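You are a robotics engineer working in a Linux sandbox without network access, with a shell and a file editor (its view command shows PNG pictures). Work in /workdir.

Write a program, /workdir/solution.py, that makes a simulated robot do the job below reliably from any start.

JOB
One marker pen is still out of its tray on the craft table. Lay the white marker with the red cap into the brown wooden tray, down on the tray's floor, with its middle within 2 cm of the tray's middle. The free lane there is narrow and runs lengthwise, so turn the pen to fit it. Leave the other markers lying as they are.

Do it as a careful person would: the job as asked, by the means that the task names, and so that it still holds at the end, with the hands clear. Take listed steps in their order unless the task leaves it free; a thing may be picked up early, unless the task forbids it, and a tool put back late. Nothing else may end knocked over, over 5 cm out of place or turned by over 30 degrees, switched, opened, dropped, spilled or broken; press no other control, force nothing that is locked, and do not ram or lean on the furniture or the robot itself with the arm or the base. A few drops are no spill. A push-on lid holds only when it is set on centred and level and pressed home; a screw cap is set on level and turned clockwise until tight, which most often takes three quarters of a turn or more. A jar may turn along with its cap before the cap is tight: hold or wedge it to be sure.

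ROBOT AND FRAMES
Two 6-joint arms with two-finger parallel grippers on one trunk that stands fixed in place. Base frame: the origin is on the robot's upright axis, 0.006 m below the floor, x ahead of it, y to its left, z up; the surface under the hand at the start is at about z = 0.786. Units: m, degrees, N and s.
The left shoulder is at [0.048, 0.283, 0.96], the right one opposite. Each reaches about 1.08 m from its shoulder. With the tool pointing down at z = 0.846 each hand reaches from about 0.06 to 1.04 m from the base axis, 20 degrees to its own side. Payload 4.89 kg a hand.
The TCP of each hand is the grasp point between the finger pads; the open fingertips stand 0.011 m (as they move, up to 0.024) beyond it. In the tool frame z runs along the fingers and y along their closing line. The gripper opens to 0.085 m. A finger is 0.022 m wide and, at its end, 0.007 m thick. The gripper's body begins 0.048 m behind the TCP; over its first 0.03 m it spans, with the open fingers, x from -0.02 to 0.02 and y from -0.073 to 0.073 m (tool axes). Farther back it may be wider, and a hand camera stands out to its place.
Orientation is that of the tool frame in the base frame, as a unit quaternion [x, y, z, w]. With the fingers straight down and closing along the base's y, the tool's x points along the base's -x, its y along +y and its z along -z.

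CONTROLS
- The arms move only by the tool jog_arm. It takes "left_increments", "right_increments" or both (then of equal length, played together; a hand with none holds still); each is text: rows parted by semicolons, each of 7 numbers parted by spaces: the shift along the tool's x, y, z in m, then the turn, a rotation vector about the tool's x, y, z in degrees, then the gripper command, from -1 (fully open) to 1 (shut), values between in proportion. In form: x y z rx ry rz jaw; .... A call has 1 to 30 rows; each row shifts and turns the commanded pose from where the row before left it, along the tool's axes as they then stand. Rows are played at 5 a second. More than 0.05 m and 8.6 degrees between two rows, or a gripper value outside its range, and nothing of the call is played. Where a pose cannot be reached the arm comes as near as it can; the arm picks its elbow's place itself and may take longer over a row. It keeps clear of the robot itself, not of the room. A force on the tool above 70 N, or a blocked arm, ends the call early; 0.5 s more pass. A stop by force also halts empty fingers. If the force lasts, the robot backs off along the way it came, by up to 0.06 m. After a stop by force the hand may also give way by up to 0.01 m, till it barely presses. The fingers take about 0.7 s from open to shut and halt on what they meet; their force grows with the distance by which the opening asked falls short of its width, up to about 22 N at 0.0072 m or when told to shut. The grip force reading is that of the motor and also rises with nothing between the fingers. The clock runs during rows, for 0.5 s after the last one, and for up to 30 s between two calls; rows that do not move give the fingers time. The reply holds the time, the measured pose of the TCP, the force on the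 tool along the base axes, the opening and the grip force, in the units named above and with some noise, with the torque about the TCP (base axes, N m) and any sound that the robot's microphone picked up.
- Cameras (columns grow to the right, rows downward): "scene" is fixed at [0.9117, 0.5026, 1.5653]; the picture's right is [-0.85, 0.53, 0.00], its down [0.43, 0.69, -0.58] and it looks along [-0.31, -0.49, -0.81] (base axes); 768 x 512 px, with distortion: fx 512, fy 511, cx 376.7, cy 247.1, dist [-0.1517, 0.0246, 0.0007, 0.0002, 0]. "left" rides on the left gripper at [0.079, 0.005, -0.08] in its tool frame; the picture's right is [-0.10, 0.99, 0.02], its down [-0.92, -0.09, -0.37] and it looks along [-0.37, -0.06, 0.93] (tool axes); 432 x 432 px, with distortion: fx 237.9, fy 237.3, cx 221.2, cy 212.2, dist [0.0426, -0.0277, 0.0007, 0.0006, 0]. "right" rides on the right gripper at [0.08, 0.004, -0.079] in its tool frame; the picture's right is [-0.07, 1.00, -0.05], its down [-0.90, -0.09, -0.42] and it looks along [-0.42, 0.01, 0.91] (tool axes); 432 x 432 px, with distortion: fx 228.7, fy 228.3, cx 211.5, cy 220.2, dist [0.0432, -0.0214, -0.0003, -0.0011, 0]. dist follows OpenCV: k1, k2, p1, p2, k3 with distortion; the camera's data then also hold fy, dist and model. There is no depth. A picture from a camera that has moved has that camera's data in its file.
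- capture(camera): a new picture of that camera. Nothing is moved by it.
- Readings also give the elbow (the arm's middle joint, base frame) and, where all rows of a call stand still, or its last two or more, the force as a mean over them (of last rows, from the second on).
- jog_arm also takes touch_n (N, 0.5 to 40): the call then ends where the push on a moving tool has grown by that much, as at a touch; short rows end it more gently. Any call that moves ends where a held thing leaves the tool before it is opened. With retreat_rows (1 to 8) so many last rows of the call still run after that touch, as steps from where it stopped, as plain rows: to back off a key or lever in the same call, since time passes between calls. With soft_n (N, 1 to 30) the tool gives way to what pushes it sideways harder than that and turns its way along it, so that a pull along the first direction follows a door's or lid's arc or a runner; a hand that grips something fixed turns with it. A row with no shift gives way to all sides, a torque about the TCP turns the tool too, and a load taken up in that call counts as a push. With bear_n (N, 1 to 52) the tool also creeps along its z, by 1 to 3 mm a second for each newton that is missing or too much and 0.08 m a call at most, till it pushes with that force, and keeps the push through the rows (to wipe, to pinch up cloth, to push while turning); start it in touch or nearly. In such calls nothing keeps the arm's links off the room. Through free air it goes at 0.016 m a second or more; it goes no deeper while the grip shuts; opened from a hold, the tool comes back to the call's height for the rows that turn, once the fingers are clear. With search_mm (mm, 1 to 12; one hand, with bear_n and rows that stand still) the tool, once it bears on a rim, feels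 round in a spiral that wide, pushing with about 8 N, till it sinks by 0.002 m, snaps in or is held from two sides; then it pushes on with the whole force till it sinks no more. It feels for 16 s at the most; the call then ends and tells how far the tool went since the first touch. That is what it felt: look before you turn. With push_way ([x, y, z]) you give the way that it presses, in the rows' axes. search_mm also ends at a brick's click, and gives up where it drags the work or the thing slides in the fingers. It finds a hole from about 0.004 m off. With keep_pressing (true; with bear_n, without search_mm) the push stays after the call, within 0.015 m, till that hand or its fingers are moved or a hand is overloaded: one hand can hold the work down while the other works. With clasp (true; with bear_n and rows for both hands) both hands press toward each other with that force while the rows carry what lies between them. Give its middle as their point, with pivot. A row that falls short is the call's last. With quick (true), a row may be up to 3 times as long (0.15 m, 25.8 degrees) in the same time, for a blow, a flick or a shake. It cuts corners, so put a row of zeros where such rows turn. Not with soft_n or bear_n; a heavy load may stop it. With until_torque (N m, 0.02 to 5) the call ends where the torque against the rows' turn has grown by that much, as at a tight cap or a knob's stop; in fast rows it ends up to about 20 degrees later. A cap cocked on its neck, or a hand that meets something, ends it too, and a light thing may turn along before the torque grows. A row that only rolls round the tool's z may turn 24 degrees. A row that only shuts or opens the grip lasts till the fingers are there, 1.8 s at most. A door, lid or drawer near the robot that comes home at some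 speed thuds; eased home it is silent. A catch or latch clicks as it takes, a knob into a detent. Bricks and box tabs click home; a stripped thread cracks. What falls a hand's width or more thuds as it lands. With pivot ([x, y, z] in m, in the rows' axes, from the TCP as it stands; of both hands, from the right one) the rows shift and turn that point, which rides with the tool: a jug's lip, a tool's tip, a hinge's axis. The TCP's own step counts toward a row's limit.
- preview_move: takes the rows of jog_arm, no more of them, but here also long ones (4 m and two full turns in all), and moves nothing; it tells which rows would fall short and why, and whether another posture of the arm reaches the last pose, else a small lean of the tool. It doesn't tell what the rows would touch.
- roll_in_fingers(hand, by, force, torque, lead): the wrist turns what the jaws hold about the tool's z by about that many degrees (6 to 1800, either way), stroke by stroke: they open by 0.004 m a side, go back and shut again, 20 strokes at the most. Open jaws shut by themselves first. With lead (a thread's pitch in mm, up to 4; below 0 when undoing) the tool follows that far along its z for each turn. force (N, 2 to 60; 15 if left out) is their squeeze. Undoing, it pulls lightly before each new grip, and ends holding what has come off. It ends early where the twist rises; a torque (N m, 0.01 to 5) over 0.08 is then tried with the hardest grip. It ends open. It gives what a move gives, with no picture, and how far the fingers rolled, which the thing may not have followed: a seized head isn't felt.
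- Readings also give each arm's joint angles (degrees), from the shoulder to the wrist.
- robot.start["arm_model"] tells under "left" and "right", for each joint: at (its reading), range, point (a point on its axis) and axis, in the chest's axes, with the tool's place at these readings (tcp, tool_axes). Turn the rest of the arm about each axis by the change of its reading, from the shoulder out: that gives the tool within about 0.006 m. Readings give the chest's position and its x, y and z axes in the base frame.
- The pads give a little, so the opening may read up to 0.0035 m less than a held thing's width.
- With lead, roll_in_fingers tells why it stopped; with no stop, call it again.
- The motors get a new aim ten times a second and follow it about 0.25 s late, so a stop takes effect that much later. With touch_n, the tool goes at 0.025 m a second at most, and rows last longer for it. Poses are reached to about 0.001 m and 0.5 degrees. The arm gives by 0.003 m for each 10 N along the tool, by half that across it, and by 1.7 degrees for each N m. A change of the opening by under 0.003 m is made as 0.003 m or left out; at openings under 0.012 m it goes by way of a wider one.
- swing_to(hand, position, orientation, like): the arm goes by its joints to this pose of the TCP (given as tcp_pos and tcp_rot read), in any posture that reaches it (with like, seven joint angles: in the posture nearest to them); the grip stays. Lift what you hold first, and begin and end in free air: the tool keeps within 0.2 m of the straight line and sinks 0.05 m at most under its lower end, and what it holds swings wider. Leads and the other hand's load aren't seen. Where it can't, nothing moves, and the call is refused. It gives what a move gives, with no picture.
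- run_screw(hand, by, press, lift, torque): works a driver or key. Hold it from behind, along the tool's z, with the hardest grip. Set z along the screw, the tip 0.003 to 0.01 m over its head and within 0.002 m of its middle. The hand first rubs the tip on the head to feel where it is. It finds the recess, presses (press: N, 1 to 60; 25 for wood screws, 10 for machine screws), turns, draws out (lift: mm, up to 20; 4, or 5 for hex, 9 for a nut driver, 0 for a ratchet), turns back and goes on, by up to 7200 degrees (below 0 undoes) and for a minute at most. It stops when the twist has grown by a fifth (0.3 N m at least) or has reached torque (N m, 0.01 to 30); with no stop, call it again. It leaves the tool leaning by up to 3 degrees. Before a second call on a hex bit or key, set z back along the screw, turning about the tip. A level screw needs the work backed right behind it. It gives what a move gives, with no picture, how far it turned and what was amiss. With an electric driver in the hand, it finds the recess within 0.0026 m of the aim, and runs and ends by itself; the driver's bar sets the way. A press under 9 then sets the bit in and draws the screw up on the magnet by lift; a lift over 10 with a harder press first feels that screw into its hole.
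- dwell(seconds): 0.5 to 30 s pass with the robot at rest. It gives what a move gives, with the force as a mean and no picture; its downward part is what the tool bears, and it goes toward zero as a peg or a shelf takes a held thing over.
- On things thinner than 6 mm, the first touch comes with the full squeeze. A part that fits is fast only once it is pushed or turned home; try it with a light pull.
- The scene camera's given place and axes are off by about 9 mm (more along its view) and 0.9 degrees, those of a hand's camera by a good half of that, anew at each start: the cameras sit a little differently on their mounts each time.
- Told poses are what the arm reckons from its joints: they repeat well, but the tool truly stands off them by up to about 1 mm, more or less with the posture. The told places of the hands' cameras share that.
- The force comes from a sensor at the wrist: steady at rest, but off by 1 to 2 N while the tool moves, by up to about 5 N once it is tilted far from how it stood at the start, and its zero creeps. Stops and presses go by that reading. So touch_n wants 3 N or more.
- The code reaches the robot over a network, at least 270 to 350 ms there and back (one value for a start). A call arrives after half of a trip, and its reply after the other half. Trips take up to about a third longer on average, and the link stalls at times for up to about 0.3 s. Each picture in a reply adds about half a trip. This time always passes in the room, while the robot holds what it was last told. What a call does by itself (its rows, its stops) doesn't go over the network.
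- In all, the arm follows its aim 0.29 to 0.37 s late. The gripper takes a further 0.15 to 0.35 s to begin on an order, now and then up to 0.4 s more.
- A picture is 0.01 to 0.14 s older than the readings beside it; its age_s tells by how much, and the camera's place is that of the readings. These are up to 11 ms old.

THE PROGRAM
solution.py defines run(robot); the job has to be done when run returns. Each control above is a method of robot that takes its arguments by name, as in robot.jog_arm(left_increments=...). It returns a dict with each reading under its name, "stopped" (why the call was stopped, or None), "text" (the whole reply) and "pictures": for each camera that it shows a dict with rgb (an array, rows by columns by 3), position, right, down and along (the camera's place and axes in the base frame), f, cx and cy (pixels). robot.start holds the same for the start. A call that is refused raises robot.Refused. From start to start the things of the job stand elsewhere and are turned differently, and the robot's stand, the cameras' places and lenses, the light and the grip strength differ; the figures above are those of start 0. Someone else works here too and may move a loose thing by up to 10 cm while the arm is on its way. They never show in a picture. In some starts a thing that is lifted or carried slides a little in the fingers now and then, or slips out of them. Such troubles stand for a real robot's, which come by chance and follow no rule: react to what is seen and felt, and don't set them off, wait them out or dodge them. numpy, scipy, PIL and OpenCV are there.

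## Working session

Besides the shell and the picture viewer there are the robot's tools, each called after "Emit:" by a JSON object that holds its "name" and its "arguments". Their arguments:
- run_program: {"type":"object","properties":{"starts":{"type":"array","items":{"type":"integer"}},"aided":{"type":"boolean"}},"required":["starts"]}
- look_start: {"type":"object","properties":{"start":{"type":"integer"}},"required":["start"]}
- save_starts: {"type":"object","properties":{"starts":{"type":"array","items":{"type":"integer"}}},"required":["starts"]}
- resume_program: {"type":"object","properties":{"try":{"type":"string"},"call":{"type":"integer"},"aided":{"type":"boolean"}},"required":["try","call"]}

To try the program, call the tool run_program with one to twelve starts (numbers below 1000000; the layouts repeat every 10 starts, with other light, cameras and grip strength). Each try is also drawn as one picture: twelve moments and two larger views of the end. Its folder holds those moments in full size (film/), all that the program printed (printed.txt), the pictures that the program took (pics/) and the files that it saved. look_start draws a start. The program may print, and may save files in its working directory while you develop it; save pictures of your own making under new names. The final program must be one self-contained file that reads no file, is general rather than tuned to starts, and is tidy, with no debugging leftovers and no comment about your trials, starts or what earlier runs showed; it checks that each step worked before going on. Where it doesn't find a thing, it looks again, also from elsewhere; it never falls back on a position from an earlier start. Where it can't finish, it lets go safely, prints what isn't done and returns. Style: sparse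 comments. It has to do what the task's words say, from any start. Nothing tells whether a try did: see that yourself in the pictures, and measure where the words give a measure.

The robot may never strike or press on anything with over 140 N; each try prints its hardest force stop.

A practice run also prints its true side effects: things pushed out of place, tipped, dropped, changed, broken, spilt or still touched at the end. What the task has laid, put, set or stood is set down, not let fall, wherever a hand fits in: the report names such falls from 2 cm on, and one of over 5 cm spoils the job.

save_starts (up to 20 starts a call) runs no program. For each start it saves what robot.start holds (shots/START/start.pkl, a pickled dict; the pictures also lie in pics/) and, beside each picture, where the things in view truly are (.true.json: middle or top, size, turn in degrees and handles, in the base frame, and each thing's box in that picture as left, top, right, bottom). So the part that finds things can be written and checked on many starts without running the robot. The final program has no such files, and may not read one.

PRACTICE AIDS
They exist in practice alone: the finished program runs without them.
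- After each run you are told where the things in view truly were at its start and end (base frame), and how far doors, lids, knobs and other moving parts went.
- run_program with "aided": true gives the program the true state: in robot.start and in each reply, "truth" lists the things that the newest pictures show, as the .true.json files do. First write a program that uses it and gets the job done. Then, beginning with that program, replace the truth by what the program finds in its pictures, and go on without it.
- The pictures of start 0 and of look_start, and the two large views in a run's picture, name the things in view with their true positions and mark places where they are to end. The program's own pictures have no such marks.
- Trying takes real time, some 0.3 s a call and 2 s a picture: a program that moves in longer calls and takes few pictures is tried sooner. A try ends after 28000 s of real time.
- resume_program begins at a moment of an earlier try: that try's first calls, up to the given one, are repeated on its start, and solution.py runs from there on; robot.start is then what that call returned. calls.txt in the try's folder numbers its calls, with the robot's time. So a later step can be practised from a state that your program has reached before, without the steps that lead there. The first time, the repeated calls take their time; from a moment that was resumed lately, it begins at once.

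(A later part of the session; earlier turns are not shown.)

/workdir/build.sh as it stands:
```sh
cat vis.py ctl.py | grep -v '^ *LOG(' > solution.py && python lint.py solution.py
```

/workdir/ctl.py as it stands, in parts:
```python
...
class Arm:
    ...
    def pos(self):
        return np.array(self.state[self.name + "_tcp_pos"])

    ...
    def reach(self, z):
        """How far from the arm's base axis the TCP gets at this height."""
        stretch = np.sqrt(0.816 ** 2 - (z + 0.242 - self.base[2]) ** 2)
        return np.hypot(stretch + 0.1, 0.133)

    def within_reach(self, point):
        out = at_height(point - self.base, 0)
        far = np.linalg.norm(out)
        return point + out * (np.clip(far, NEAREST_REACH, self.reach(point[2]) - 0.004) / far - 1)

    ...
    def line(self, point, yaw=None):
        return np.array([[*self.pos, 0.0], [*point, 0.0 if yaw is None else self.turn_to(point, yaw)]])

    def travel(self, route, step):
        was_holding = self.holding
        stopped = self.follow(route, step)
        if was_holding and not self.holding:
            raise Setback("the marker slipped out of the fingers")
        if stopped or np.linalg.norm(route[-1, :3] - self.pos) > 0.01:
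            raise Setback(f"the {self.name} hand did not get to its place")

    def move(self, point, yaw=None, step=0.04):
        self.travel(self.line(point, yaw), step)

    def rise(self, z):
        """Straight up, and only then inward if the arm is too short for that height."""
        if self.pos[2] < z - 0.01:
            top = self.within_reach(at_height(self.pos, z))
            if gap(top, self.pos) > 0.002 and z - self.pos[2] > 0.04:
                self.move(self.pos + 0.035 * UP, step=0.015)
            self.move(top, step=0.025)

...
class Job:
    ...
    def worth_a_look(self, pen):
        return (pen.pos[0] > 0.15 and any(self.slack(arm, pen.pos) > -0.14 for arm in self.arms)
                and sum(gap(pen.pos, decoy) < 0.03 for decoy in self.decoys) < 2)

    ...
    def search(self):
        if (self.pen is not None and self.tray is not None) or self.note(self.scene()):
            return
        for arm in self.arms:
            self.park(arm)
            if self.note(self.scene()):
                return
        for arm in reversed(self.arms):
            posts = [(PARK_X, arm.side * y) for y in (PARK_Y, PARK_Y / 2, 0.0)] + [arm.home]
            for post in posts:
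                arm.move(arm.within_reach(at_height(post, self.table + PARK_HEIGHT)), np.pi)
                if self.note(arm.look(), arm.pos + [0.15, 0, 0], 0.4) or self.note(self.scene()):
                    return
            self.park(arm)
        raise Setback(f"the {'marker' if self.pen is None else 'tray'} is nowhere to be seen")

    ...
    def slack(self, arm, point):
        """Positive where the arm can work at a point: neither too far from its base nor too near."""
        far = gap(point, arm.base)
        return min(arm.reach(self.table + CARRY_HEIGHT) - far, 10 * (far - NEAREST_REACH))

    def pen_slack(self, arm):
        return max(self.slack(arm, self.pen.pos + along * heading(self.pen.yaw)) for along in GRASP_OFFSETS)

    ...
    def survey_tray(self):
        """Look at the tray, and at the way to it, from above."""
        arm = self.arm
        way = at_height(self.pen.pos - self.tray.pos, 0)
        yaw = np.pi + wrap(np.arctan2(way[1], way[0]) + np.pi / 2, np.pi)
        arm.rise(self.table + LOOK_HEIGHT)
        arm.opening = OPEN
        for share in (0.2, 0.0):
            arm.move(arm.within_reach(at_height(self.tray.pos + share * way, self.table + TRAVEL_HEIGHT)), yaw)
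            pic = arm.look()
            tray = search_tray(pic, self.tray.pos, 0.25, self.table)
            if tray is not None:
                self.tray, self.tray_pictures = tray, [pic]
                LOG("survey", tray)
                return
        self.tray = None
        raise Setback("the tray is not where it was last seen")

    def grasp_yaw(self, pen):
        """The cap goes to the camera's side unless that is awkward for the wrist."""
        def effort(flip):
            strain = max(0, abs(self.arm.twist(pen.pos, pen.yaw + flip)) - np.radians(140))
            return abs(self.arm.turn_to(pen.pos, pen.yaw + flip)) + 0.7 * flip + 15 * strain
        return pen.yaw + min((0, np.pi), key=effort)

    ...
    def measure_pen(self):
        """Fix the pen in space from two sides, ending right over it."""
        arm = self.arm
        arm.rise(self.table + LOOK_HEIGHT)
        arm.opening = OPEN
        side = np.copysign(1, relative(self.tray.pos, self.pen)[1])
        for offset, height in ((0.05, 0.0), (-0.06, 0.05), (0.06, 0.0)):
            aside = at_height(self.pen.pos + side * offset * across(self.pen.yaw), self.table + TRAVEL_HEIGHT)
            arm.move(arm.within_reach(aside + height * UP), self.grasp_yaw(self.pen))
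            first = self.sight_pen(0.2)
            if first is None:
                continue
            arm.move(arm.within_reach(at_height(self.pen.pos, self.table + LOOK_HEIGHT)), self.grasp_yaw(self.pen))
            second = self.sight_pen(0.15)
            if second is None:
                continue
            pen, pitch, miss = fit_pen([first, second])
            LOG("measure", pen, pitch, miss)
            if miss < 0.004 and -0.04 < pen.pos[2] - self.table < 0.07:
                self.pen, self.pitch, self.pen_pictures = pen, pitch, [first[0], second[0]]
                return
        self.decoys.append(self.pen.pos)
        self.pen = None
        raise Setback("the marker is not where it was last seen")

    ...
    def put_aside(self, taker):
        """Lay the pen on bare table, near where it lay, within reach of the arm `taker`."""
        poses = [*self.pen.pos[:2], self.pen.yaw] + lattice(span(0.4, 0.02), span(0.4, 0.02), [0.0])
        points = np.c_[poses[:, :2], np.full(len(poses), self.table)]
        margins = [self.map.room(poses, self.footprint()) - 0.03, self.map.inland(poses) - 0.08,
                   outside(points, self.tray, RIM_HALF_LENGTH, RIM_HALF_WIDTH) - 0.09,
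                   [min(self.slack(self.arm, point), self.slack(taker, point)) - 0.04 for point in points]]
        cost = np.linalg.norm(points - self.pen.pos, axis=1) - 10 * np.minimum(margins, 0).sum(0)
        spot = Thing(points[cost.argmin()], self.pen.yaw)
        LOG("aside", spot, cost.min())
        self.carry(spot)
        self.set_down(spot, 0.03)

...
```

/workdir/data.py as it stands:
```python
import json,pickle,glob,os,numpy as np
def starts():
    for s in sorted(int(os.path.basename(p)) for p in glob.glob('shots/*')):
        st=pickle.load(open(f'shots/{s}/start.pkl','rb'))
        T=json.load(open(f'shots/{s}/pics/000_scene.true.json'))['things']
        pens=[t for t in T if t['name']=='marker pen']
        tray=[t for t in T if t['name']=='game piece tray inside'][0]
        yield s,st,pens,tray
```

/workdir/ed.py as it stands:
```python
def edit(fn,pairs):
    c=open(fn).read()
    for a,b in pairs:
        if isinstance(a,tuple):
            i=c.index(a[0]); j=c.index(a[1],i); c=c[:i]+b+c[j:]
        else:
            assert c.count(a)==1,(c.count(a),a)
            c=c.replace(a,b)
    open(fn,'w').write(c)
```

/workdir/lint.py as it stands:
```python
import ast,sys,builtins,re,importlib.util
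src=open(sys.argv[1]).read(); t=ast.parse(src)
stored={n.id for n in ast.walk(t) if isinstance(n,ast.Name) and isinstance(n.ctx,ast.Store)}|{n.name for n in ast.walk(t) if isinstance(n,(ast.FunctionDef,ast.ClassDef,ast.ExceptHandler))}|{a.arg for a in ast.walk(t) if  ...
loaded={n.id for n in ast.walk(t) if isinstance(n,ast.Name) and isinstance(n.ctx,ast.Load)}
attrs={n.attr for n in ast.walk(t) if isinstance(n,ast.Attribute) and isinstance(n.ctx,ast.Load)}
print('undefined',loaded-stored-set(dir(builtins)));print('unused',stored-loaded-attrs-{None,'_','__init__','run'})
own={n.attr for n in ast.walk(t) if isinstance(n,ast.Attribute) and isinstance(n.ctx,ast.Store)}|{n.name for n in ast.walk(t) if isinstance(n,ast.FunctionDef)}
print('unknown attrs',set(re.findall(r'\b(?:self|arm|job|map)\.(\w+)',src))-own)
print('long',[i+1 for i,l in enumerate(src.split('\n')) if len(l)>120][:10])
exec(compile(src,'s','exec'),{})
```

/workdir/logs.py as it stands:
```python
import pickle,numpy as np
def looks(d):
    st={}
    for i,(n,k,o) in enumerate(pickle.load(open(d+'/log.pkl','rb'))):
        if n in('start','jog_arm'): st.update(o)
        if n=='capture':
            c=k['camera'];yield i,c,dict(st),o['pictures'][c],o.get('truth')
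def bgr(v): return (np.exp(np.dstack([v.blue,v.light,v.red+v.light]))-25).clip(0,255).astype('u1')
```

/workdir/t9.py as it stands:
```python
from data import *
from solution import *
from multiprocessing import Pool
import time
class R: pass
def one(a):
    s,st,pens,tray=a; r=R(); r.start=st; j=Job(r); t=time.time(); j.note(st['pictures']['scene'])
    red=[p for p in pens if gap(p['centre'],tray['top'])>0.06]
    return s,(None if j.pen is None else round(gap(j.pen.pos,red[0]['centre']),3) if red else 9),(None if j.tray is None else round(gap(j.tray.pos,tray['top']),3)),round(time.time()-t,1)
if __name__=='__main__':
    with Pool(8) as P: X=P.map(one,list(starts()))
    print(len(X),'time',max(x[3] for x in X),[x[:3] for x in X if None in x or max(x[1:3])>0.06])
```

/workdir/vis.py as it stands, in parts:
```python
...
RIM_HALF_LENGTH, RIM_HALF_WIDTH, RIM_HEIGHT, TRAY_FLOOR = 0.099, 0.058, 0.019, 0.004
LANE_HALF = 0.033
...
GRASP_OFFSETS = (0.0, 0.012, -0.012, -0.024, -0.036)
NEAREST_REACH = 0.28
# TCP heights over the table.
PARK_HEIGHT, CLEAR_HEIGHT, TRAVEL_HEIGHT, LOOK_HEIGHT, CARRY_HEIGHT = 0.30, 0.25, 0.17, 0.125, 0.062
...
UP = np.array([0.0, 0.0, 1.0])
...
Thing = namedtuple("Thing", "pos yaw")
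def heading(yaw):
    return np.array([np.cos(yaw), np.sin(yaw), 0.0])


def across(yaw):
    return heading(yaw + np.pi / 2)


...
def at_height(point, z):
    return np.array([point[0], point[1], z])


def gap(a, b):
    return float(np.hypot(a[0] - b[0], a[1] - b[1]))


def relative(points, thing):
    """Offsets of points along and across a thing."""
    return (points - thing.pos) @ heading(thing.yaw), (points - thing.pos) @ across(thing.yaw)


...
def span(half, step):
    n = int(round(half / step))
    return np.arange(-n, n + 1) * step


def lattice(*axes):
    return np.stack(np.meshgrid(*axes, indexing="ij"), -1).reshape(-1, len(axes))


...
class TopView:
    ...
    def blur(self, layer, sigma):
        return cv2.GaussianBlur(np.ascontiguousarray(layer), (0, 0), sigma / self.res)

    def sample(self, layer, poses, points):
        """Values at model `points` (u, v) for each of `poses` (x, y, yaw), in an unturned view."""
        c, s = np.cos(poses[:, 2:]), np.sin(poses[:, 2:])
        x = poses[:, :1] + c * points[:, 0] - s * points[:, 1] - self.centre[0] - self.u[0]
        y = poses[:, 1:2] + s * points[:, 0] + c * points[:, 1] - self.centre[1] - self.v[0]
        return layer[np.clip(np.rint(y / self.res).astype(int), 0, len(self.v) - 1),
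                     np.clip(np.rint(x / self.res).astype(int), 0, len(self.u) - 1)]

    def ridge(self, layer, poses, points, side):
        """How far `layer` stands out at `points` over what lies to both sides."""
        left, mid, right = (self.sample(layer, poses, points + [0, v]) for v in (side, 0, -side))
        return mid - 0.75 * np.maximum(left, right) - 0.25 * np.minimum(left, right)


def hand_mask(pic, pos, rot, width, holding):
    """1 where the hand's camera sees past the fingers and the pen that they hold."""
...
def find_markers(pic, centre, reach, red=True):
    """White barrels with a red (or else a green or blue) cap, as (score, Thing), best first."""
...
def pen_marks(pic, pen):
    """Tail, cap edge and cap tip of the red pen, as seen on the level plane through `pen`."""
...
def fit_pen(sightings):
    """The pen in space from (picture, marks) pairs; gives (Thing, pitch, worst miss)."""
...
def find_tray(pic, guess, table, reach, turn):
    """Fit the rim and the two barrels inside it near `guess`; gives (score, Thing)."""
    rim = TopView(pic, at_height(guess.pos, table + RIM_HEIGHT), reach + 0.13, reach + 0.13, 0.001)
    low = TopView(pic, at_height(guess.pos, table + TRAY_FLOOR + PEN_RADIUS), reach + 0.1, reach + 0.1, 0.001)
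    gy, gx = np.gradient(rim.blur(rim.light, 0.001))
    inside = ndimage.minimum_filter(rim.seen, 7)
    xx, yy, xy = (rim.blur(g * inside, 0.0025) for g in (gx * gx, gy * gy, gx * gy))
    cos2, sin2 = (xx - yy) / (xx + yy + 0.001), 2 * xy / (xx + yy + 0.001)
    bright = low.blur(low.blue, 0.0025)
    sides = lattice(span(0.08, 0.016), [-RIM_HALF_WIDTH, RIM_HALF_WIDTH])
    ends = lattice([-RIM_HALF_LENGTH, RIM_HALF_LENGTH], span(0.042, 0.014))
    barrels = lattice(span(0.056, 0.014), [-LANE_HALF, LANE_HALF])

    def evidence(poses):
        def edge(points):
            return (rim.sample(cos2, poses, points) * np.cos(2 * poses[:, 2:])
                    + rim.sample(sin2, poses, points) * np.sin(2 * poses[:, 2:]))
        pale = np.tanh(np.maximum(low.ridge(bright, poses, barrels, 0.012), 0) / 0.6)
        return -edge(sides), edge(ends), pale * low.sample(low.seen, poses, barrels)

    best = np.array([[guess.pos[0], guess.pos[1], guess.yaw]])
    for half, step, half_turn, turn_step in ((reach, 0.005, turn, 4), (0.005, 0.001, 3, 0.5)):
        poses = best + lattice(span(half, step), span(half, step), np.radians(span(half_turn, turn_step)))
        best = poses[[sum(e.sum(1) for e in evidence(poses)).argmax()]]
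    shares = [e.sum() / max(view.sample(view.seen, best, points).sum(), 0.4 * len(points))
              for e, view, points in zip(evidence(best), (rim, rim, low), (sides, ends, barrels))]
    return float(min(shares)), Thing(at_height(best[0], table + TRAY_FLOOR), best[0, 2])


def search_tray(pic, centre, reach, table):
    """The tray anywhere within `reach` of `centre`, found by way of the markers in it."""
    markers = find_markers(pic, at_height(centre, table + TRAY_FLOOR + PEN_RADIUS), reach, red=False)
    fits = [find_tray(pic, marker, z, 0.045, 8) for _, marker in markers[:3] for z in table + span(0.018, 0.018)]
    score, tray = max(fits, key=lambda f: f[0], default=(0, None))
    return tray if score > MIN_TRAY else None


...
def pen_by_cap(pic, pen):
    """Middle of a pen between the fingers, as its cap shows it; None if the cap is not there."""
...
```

```bash
cd /workdir && cat > t10.py <<'E'
import pickle,os
from t7 import *
def cases(d):
    L=[x for x in looks(d) if x[1]!='scene']; dz={}; out=[]
    for i,cam,st,pic,T in L:
        ps=[t for t in T if t['name']=='marker pen']; tr=[t for t in T if t['name']=='game piece tray inside']
        if not ps or not tr: continue
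        p=Thing(np.array(ps[0]['centre']),np.radians(ps[0]['yaw'])); tr=Thing(np.array(tr[0]['top']),np.radians(tr[0]['yaw']+90)); tcp=np.array(st[cam+'_tcp_pos']); w=st[cam+'_width']
        pic=dict(pic); pic['position']=pic['position']-dz.get(cam,0)*UP
        pic['clear']=hand_mask(pic,tcp,Rotation.from_quat(st[cam+'_tcp_rot']),w,w<0.02)
        if gap(tcp,p.pos)>0.04: continue
        if w<0.02:
            if gap(tcp,tr.pos)<0.025 and tcp[2]-tr.pos[2]>0.05 and ps[0]['tilt']<3:
                m=pen_by_cap(pic,p); out.append((d[5:],i,'close',pic,Thing(tr.pos+m-p.pos,tr.yaw)))
        elif tcp[2]-p.pos[2]>0.03:
            f=find_markers(pic,p.pos,0.05); m=pen_marks(pic,f[0][1]) if f else None
            if m is None: continue
            e=fit_pen([(pic,m)])[0].pos-p.pos
            if w<0.05 and cam not in dz: dz[cam]=e[2]
            if w>0.05 and gap(p.pos,tr.pos)<0.02: out.append((d[5:],i,'verify',pic,Thing(tr.pos+e*[1,1,0],tr.yaw)))
    return out
def ev(c):
    d,i,kind,pic,tr=c; R=[]
    for dz,du in((-0.003,0.007),(0,-0.004),(0.003,0.0015)):
        s,t=find_tray(pic,Thing(tr.pos+du*heading(tr.yaw),tr.yaw+du*3),tr.pos[2]-0.004+dz,0.03,8)
        R.append([*(1000*np.array(relative(t.pos,tr))),s])
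    return d,i,kind,np.array(R)
if __name__=='__main__':
    with Pool(2) as P:
        if not os.path.exists('cases.pkl'):
            pickle.dump(sum(P.map(cases,[os.path.dirname(f) for f in sorted(glob.glob('runs/0*/log.pkl')) if f>='runs/007']),[]),open('cases.pkl','wb'))
        X=P.map(ev,pickle.load(open('cases.pkl','rb')))
    for kind in('close','verify'):
        A=np.vstack([x[3] for x in X if x[2]==kind]); print(kind,len(A),'rms',np.sqrt((A[:,:2]**2).mean(0)).round(1),'max',np.abs(A[:,:2]).max(0).round(1),'score min',A[:,2].min().round(2))
        print('  ',[(x[0],x[1],x[3][:,0].round().astype(int).tolist()) for x in X if x[2]==kind and np.abs(x[3][:,0]).max()>6.5][:8])
E
OMP_NUM_THREADS=1 python t10.py; python - <<'E'
from logs import *
import cv2
for i,cam,state,pic,truth in looks('runs/013_start61'):
    if i==55: cv2.imwrite('view/a.png',pic['rgb'][...,::-1])
E
```

```text
close 78 rms [4.9 1.3] max [23.7  2.8] score min 0.0
   [('007_start11', 25, [1, 1, 11]), ('009_start28', 53, [7, -20, -24]), ('013_start61', 55, [2, 11, 12])]
verify 117 rms [2.4 1.1] max [5.7 3. ] score min 0.59
   []
```

View /workdir/view/a.png

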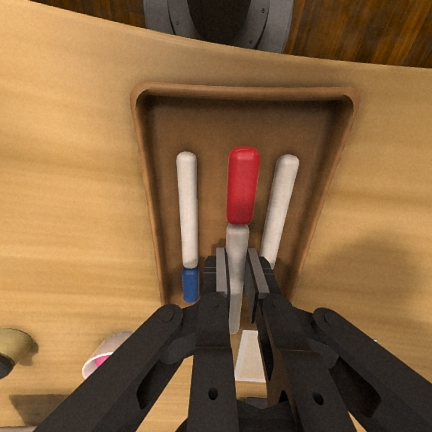

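```bash
cd /workdir && python - <<'E'
from ed import edit
edit('vis.py',[
('''    gy, gx = np.gradient(rim.blur(rim.light, 0.001))
''','''    light = rim.blur(rim.light, 0.001)
    gy, gx = np.gradient(light)
'''),
('''    best = np.array([[guess.pos[0]''','''    def fit(poses):
        # It gets lighter outward across the tray's ends, unlike across the table's edge.
        rise = rim.sample(light, poses, ends * [1.02, 1]) - rim.sample(light, poses, ends * [0.95, 1])
        outward = np.tanh(rise / 0.5) * rim.sample(inside, poses, ends)
        return sum(e.sum(1) for e in (*evidence(poses), outward))

    best = np.array([[guess.pos[0]'''),
("best = poses[[sum(e.sum(1) for e in evidence(poses)).argmax()]]","best = poses[[fit(poses).argmax()]]"),
("NEAREST_REACH = 0.28\n","# How near a hand can work to its own arm's base, and to the other's.\nNEAREST_REACH, NEAREST_OTHER = 0.28, 0.34\n"),
])
edit('ctl.py',[
(('        """Positive where the arm can','    def pen_slack'),'''        """Positive where the arm can work at a point: not too far out, nor too near either arm's base."""
        room = min(gap(point, a.base) - (NEAREST_REACH if a is arm else NEAREST_OTHER) for a in self.arms)
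        return min(arm.reach(self.table + CARRY_HEIGHT) - gap(point, arm.base), 10 * room)

'''),
("any(self.slack(arm, pen.pos) > -0.14 for arm in self.arms)","any(gap(pen.pos, arm.base) < arm.reach(self.table) + 0.12 for arm in self.arms)"),
("    def travel(self, route, step):","    def travel(self, route, step, leeway=0.01):"),
("np.linalg.norm(route[-1, :3] - self.pos) > 0.01:","np.linalg.norm(route[-1, :3] - self.pos) > leeway:"),
('''    def rise(self, z):''','''    def hover(self, point, z, yaw):
        """Go as nearly over `point` as the arm can, to look from there."""
        self.travel(self.line(self.within_reach(at_height(point, z)), yaw), 0.04, leeway=0.1)

    def rise(self, z):'''),
("arm.move(arm.within_reach(at_height(post, self.table + PARK_HEIGHT)), np.pi)","arm.hover(post, self.table + PARK_HEIGHT, np.pi)"),
("arm.move(arm.within_reach(at_height(self.tray.pos + share * way, self.table + TRAVEL_HEIGHT)), yaw)","arm.hover(self.tray.pos + share * way, self.table + TRAVEL_HEIGHT, yaw)"),
('''            aside = at_height(self.pen.pos + side * offset * across(self.pen.yaw), self.table + TRAVEL_HEIGHT)
            arm.move(arm.within_reach(aside + height * UP), self.grasp_yaw(self.pen))
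''','''            aside = self.pen.pos + side * offset * across(self.pen.yaw)
            arm.hover(aside, self.table + TRAVEL_HEIGHT + height, self.grasp_yaw(self.pen))
'''),
("arm.move(arm.within_reach(at_height(self.pen.pos, self.table + LOOK_HEIGHT)), self.grasp_yaw(self.pen))","arm.hover(self.pen.pos, self.table + LOOK_HEIGHT, self.grasp_yaw(self.pen))"),
("min(self.slack(self.arm, point), self.slack(taker, point)) - 0.04","min(self.slack(self.arm, point), self.slack(taker, point)) - 0.05"),
])
E
sh build.sh; export OMP_NUM_THREADS=1; python t10.py; python t9.py; python t7.py | awk -F'[][]' '{n=split($2,a,", "); for(i=1;i<=n;i++){if(a[i]<0)f++; if(a[i]+0>m)m=a[i]+0}} END{print "survey fails",f+0,"max",m}'
```

```text
undefined set()
unused set()
unknown attrs set()
long []
close 78 rms [5.5 1.2] max [23.7  3.1] score min 0.0
   [('007_start0', 53, [-8, -8, -7]), ('007_start10', 54, [-7, -6, -4]), ('007_start19', 30, [-7, -6, -6]), ('009_start23', 58, [-7, -7, -6]), ('009_start28', 53, [-18, -20, -24]), ('010_start39', 55, [-7, -7, -7])]
verify 117 rms [3.1 1.1] max [8.3 3. ] score min 0.58
   [('007_start0', 66, [0, -1, -7]), ('007_start19', 43, [1, -7, -8]), ('009_start26', 43, [1, 2, -7]), ('009_start26', 58, [1, 2, -8]), ('009_start26', 73, [1, 1, -8]), ('009_start26', 88, [1, 2, -8]), ('009_start26', 103, [1, 2, -8]), ('009_start26', 118, [1, 2, -8])]
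100 time 7.6 [(44, None, 0.021), (54, None, 0.033), (57, 0.057, 0.063), (65, 0.021, 0.071), (69, None, 0.022)]
survey fails 1 max 24
```

```bash
cd /workdir && python - <<'E'
from ed import edit
edit('vis.py',[
(("        # It gets lighter outward","    best = np.array([[guess"),'''        # An edge with a darker outside is the table's, not the tray's.
        rise = rim.sample(light, poses, ends * [1.12, 1]) - rim.sample(light, poses, ends * [0.94, 1])
        darker = 2 * np.tanh(np.minimum(rise, 0) / 0.5) * rim.sample(inside, poses, ends * [1.12, 1])
        return sum(e.sum(1) for e in (*evidence(poses), darker))

''')])
E
sh build.sh; export OMP_NUM_THREADS=1; python t10.py; python t9.py; python t7.py | awk -F'[][]' '{n=split($2,a,", "); for(i=1;i<=n;i++){if(a[i]<0)f++; if(a[i]+0>m)m=a[i]+0}} END{print "survey fails",f+0,"max",m}'
```

```text
undefined set()
unused set()
unknown attrs set()
long []
close 78 rms [4.5 1.2] max [23.7  2.8] score min 0.0
   [('009_start28', 53, [7, -20, -24]), ('010_start35', 53, [12, 0, 0])]
verify 117 rms [3.2 1.1] max [11.5  3. ] score min 0.41
   [('007_start15', 38, [11, 11, 12]), ('009_start25', 74, [-2, 10, 11]), ('010_start35', 66, [-2, 10, -3])]
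100 time 7.4 [(29, 0.026, 0.061), (44, None, 0.016), (54, None, 0.019), (57, 0.057, 0.063), (65, 0.021, 0.068), (69, None, 0.004)]
survey fails 1 max 17
```

```bash
cd /workdir && python - <<'E'
from ed import edit
edit('vis.py',[
('''    light = rim.blur(rim.light, 0.001)
    gy, gx = np.gradient(light)
''','''    gy, gx = np.gradient(rim.blur(rim.light, 0.001))
'''),
(("    sides = lattice(span(0.08, 0.016)","def search_tray"),'''    sides = lattice(np.r_[-0.089, span(0.084, 0.021), 0.089], [-RIM_HALF_WIDTH, RIM_HALF_WIDTH])
    ends = lattice([-RIM_HALF_LENGTH, RIM_HALF_LENGTH], span(0.042, 0.014))
    barrels = lattice(span(0.06, 0.015), [-LANE_HALF, LANE_HALF])

    def evidence(poses):
        """Mean support of the visible sides, ends and barrels."""
        def edge(points):
            return (rim.sample(cos2, poses, points) * np.cos(2 * poses[:, 2:])
                    + rim.sample(sin2, poses, points) * np.sin(2 * poses[:, 2:]))

        def mean(values, seen):
            return (values * seen).sum(1) / np.maximum(seen.sum(1), 0.4 * seen.shape[1])
        pale = np.tanh(np.maximum(low.ridge(bright, poses, barrels, 0.012), 0) / 0.6)
        return np.array([mean(-edge(sides), rim.sample(inside, poses, sides)),
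                         mean(edge(ends), rim.sample(inside, poses, ends)),
                         mean(pale, low.sample(low.seen, poses, barrels))])

    best = np.array([[guess.pos[0], guess.pos[1], guess.yaw]])
    for half, step, half_turn, turn_step in ((reach, 0.005, turn, 4), (0.005, 0.001, 3, 0.5)):
        poses = best + lattice(span(half, step), span(half, step), np.radians(span(half_turn, turn_step)))
        best = poses[[([3, 1.5, 2] @ evidence(poses)).argmax()]]
    return float(evidence(best).min()), Thing(at_height(best[0], table + TRAY_FLOOR), best[0, 2])


''')])
E
sh build.sh; export OMP_NUM_THREADS=1; python t10.py; python t9.py; python t7.py | awk -F'[][]' '{n=split($2,a,", "); for(i=1;i<=n;i++){if(a[i]<0)f++; if(a[i]+0>m)m=a[i]+0}} END{print "survey fails",f+0,"max",m}'
```

```text
undefined set()
unused set()
unknown attrs set()
long []
close 78 rms [5.6 1.4] max [28.   3.3] score min 0.2
   [('007_start11', 25, [-4, -3, -8]), ('007_start15', 25, [2, 8, 4]), ('009_start28', 53, [28, 8, 28])]
verify 117 rms [1.9 1. ] max [4. 3.] score min 0.6
   []
100 time 7.7 [(44, None, 0.016), (54, None, 0.032), (57, 0.057, 0.063), (65, 0.021, 0.069), (69, None, 0.004)]
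survey fails 0 max 22
```

```bash
cd /workdir && cat > t11.py <<'E'
from data import *
from solution import *
from multiprocessing import Pool
def one(a):
    s,st,pens,tray=a; pic=dict(st['pictures']['scene']); c=np.array(tray['top'])
    ms=find_markers(pic,np.array([.65,0,.797]),0.9,red=False)[:6]
    F=[find_tray(pic,m,z,0.045,8) for _,m in ms for z in (0.768,0.786,0.804)]
    return max([f[0] for f in F if gap(f[1].pos,c)<0.08],default=0),max([f[0] for f in F if gap(f[1].pos,c)>0.13],default=0)
if __name__=='__main__':
    with Pool(2) as P: X=np.array(P.map(one,list(starts())))
    print('true',np.sort(X[:,0])[:4].round(2),'false',np.sort(X[:,1])[-4:].round(2))
E
OMP_NUM_THREADS=1 python t11.py; sh build.sh; cp solution.py final_v1.py
```

```text
true [0.4  0.51 0.51 0.54] false [0.   0.   0.03 0.09]
undefined set()
unused set()
unknown attrs set()
long []
```

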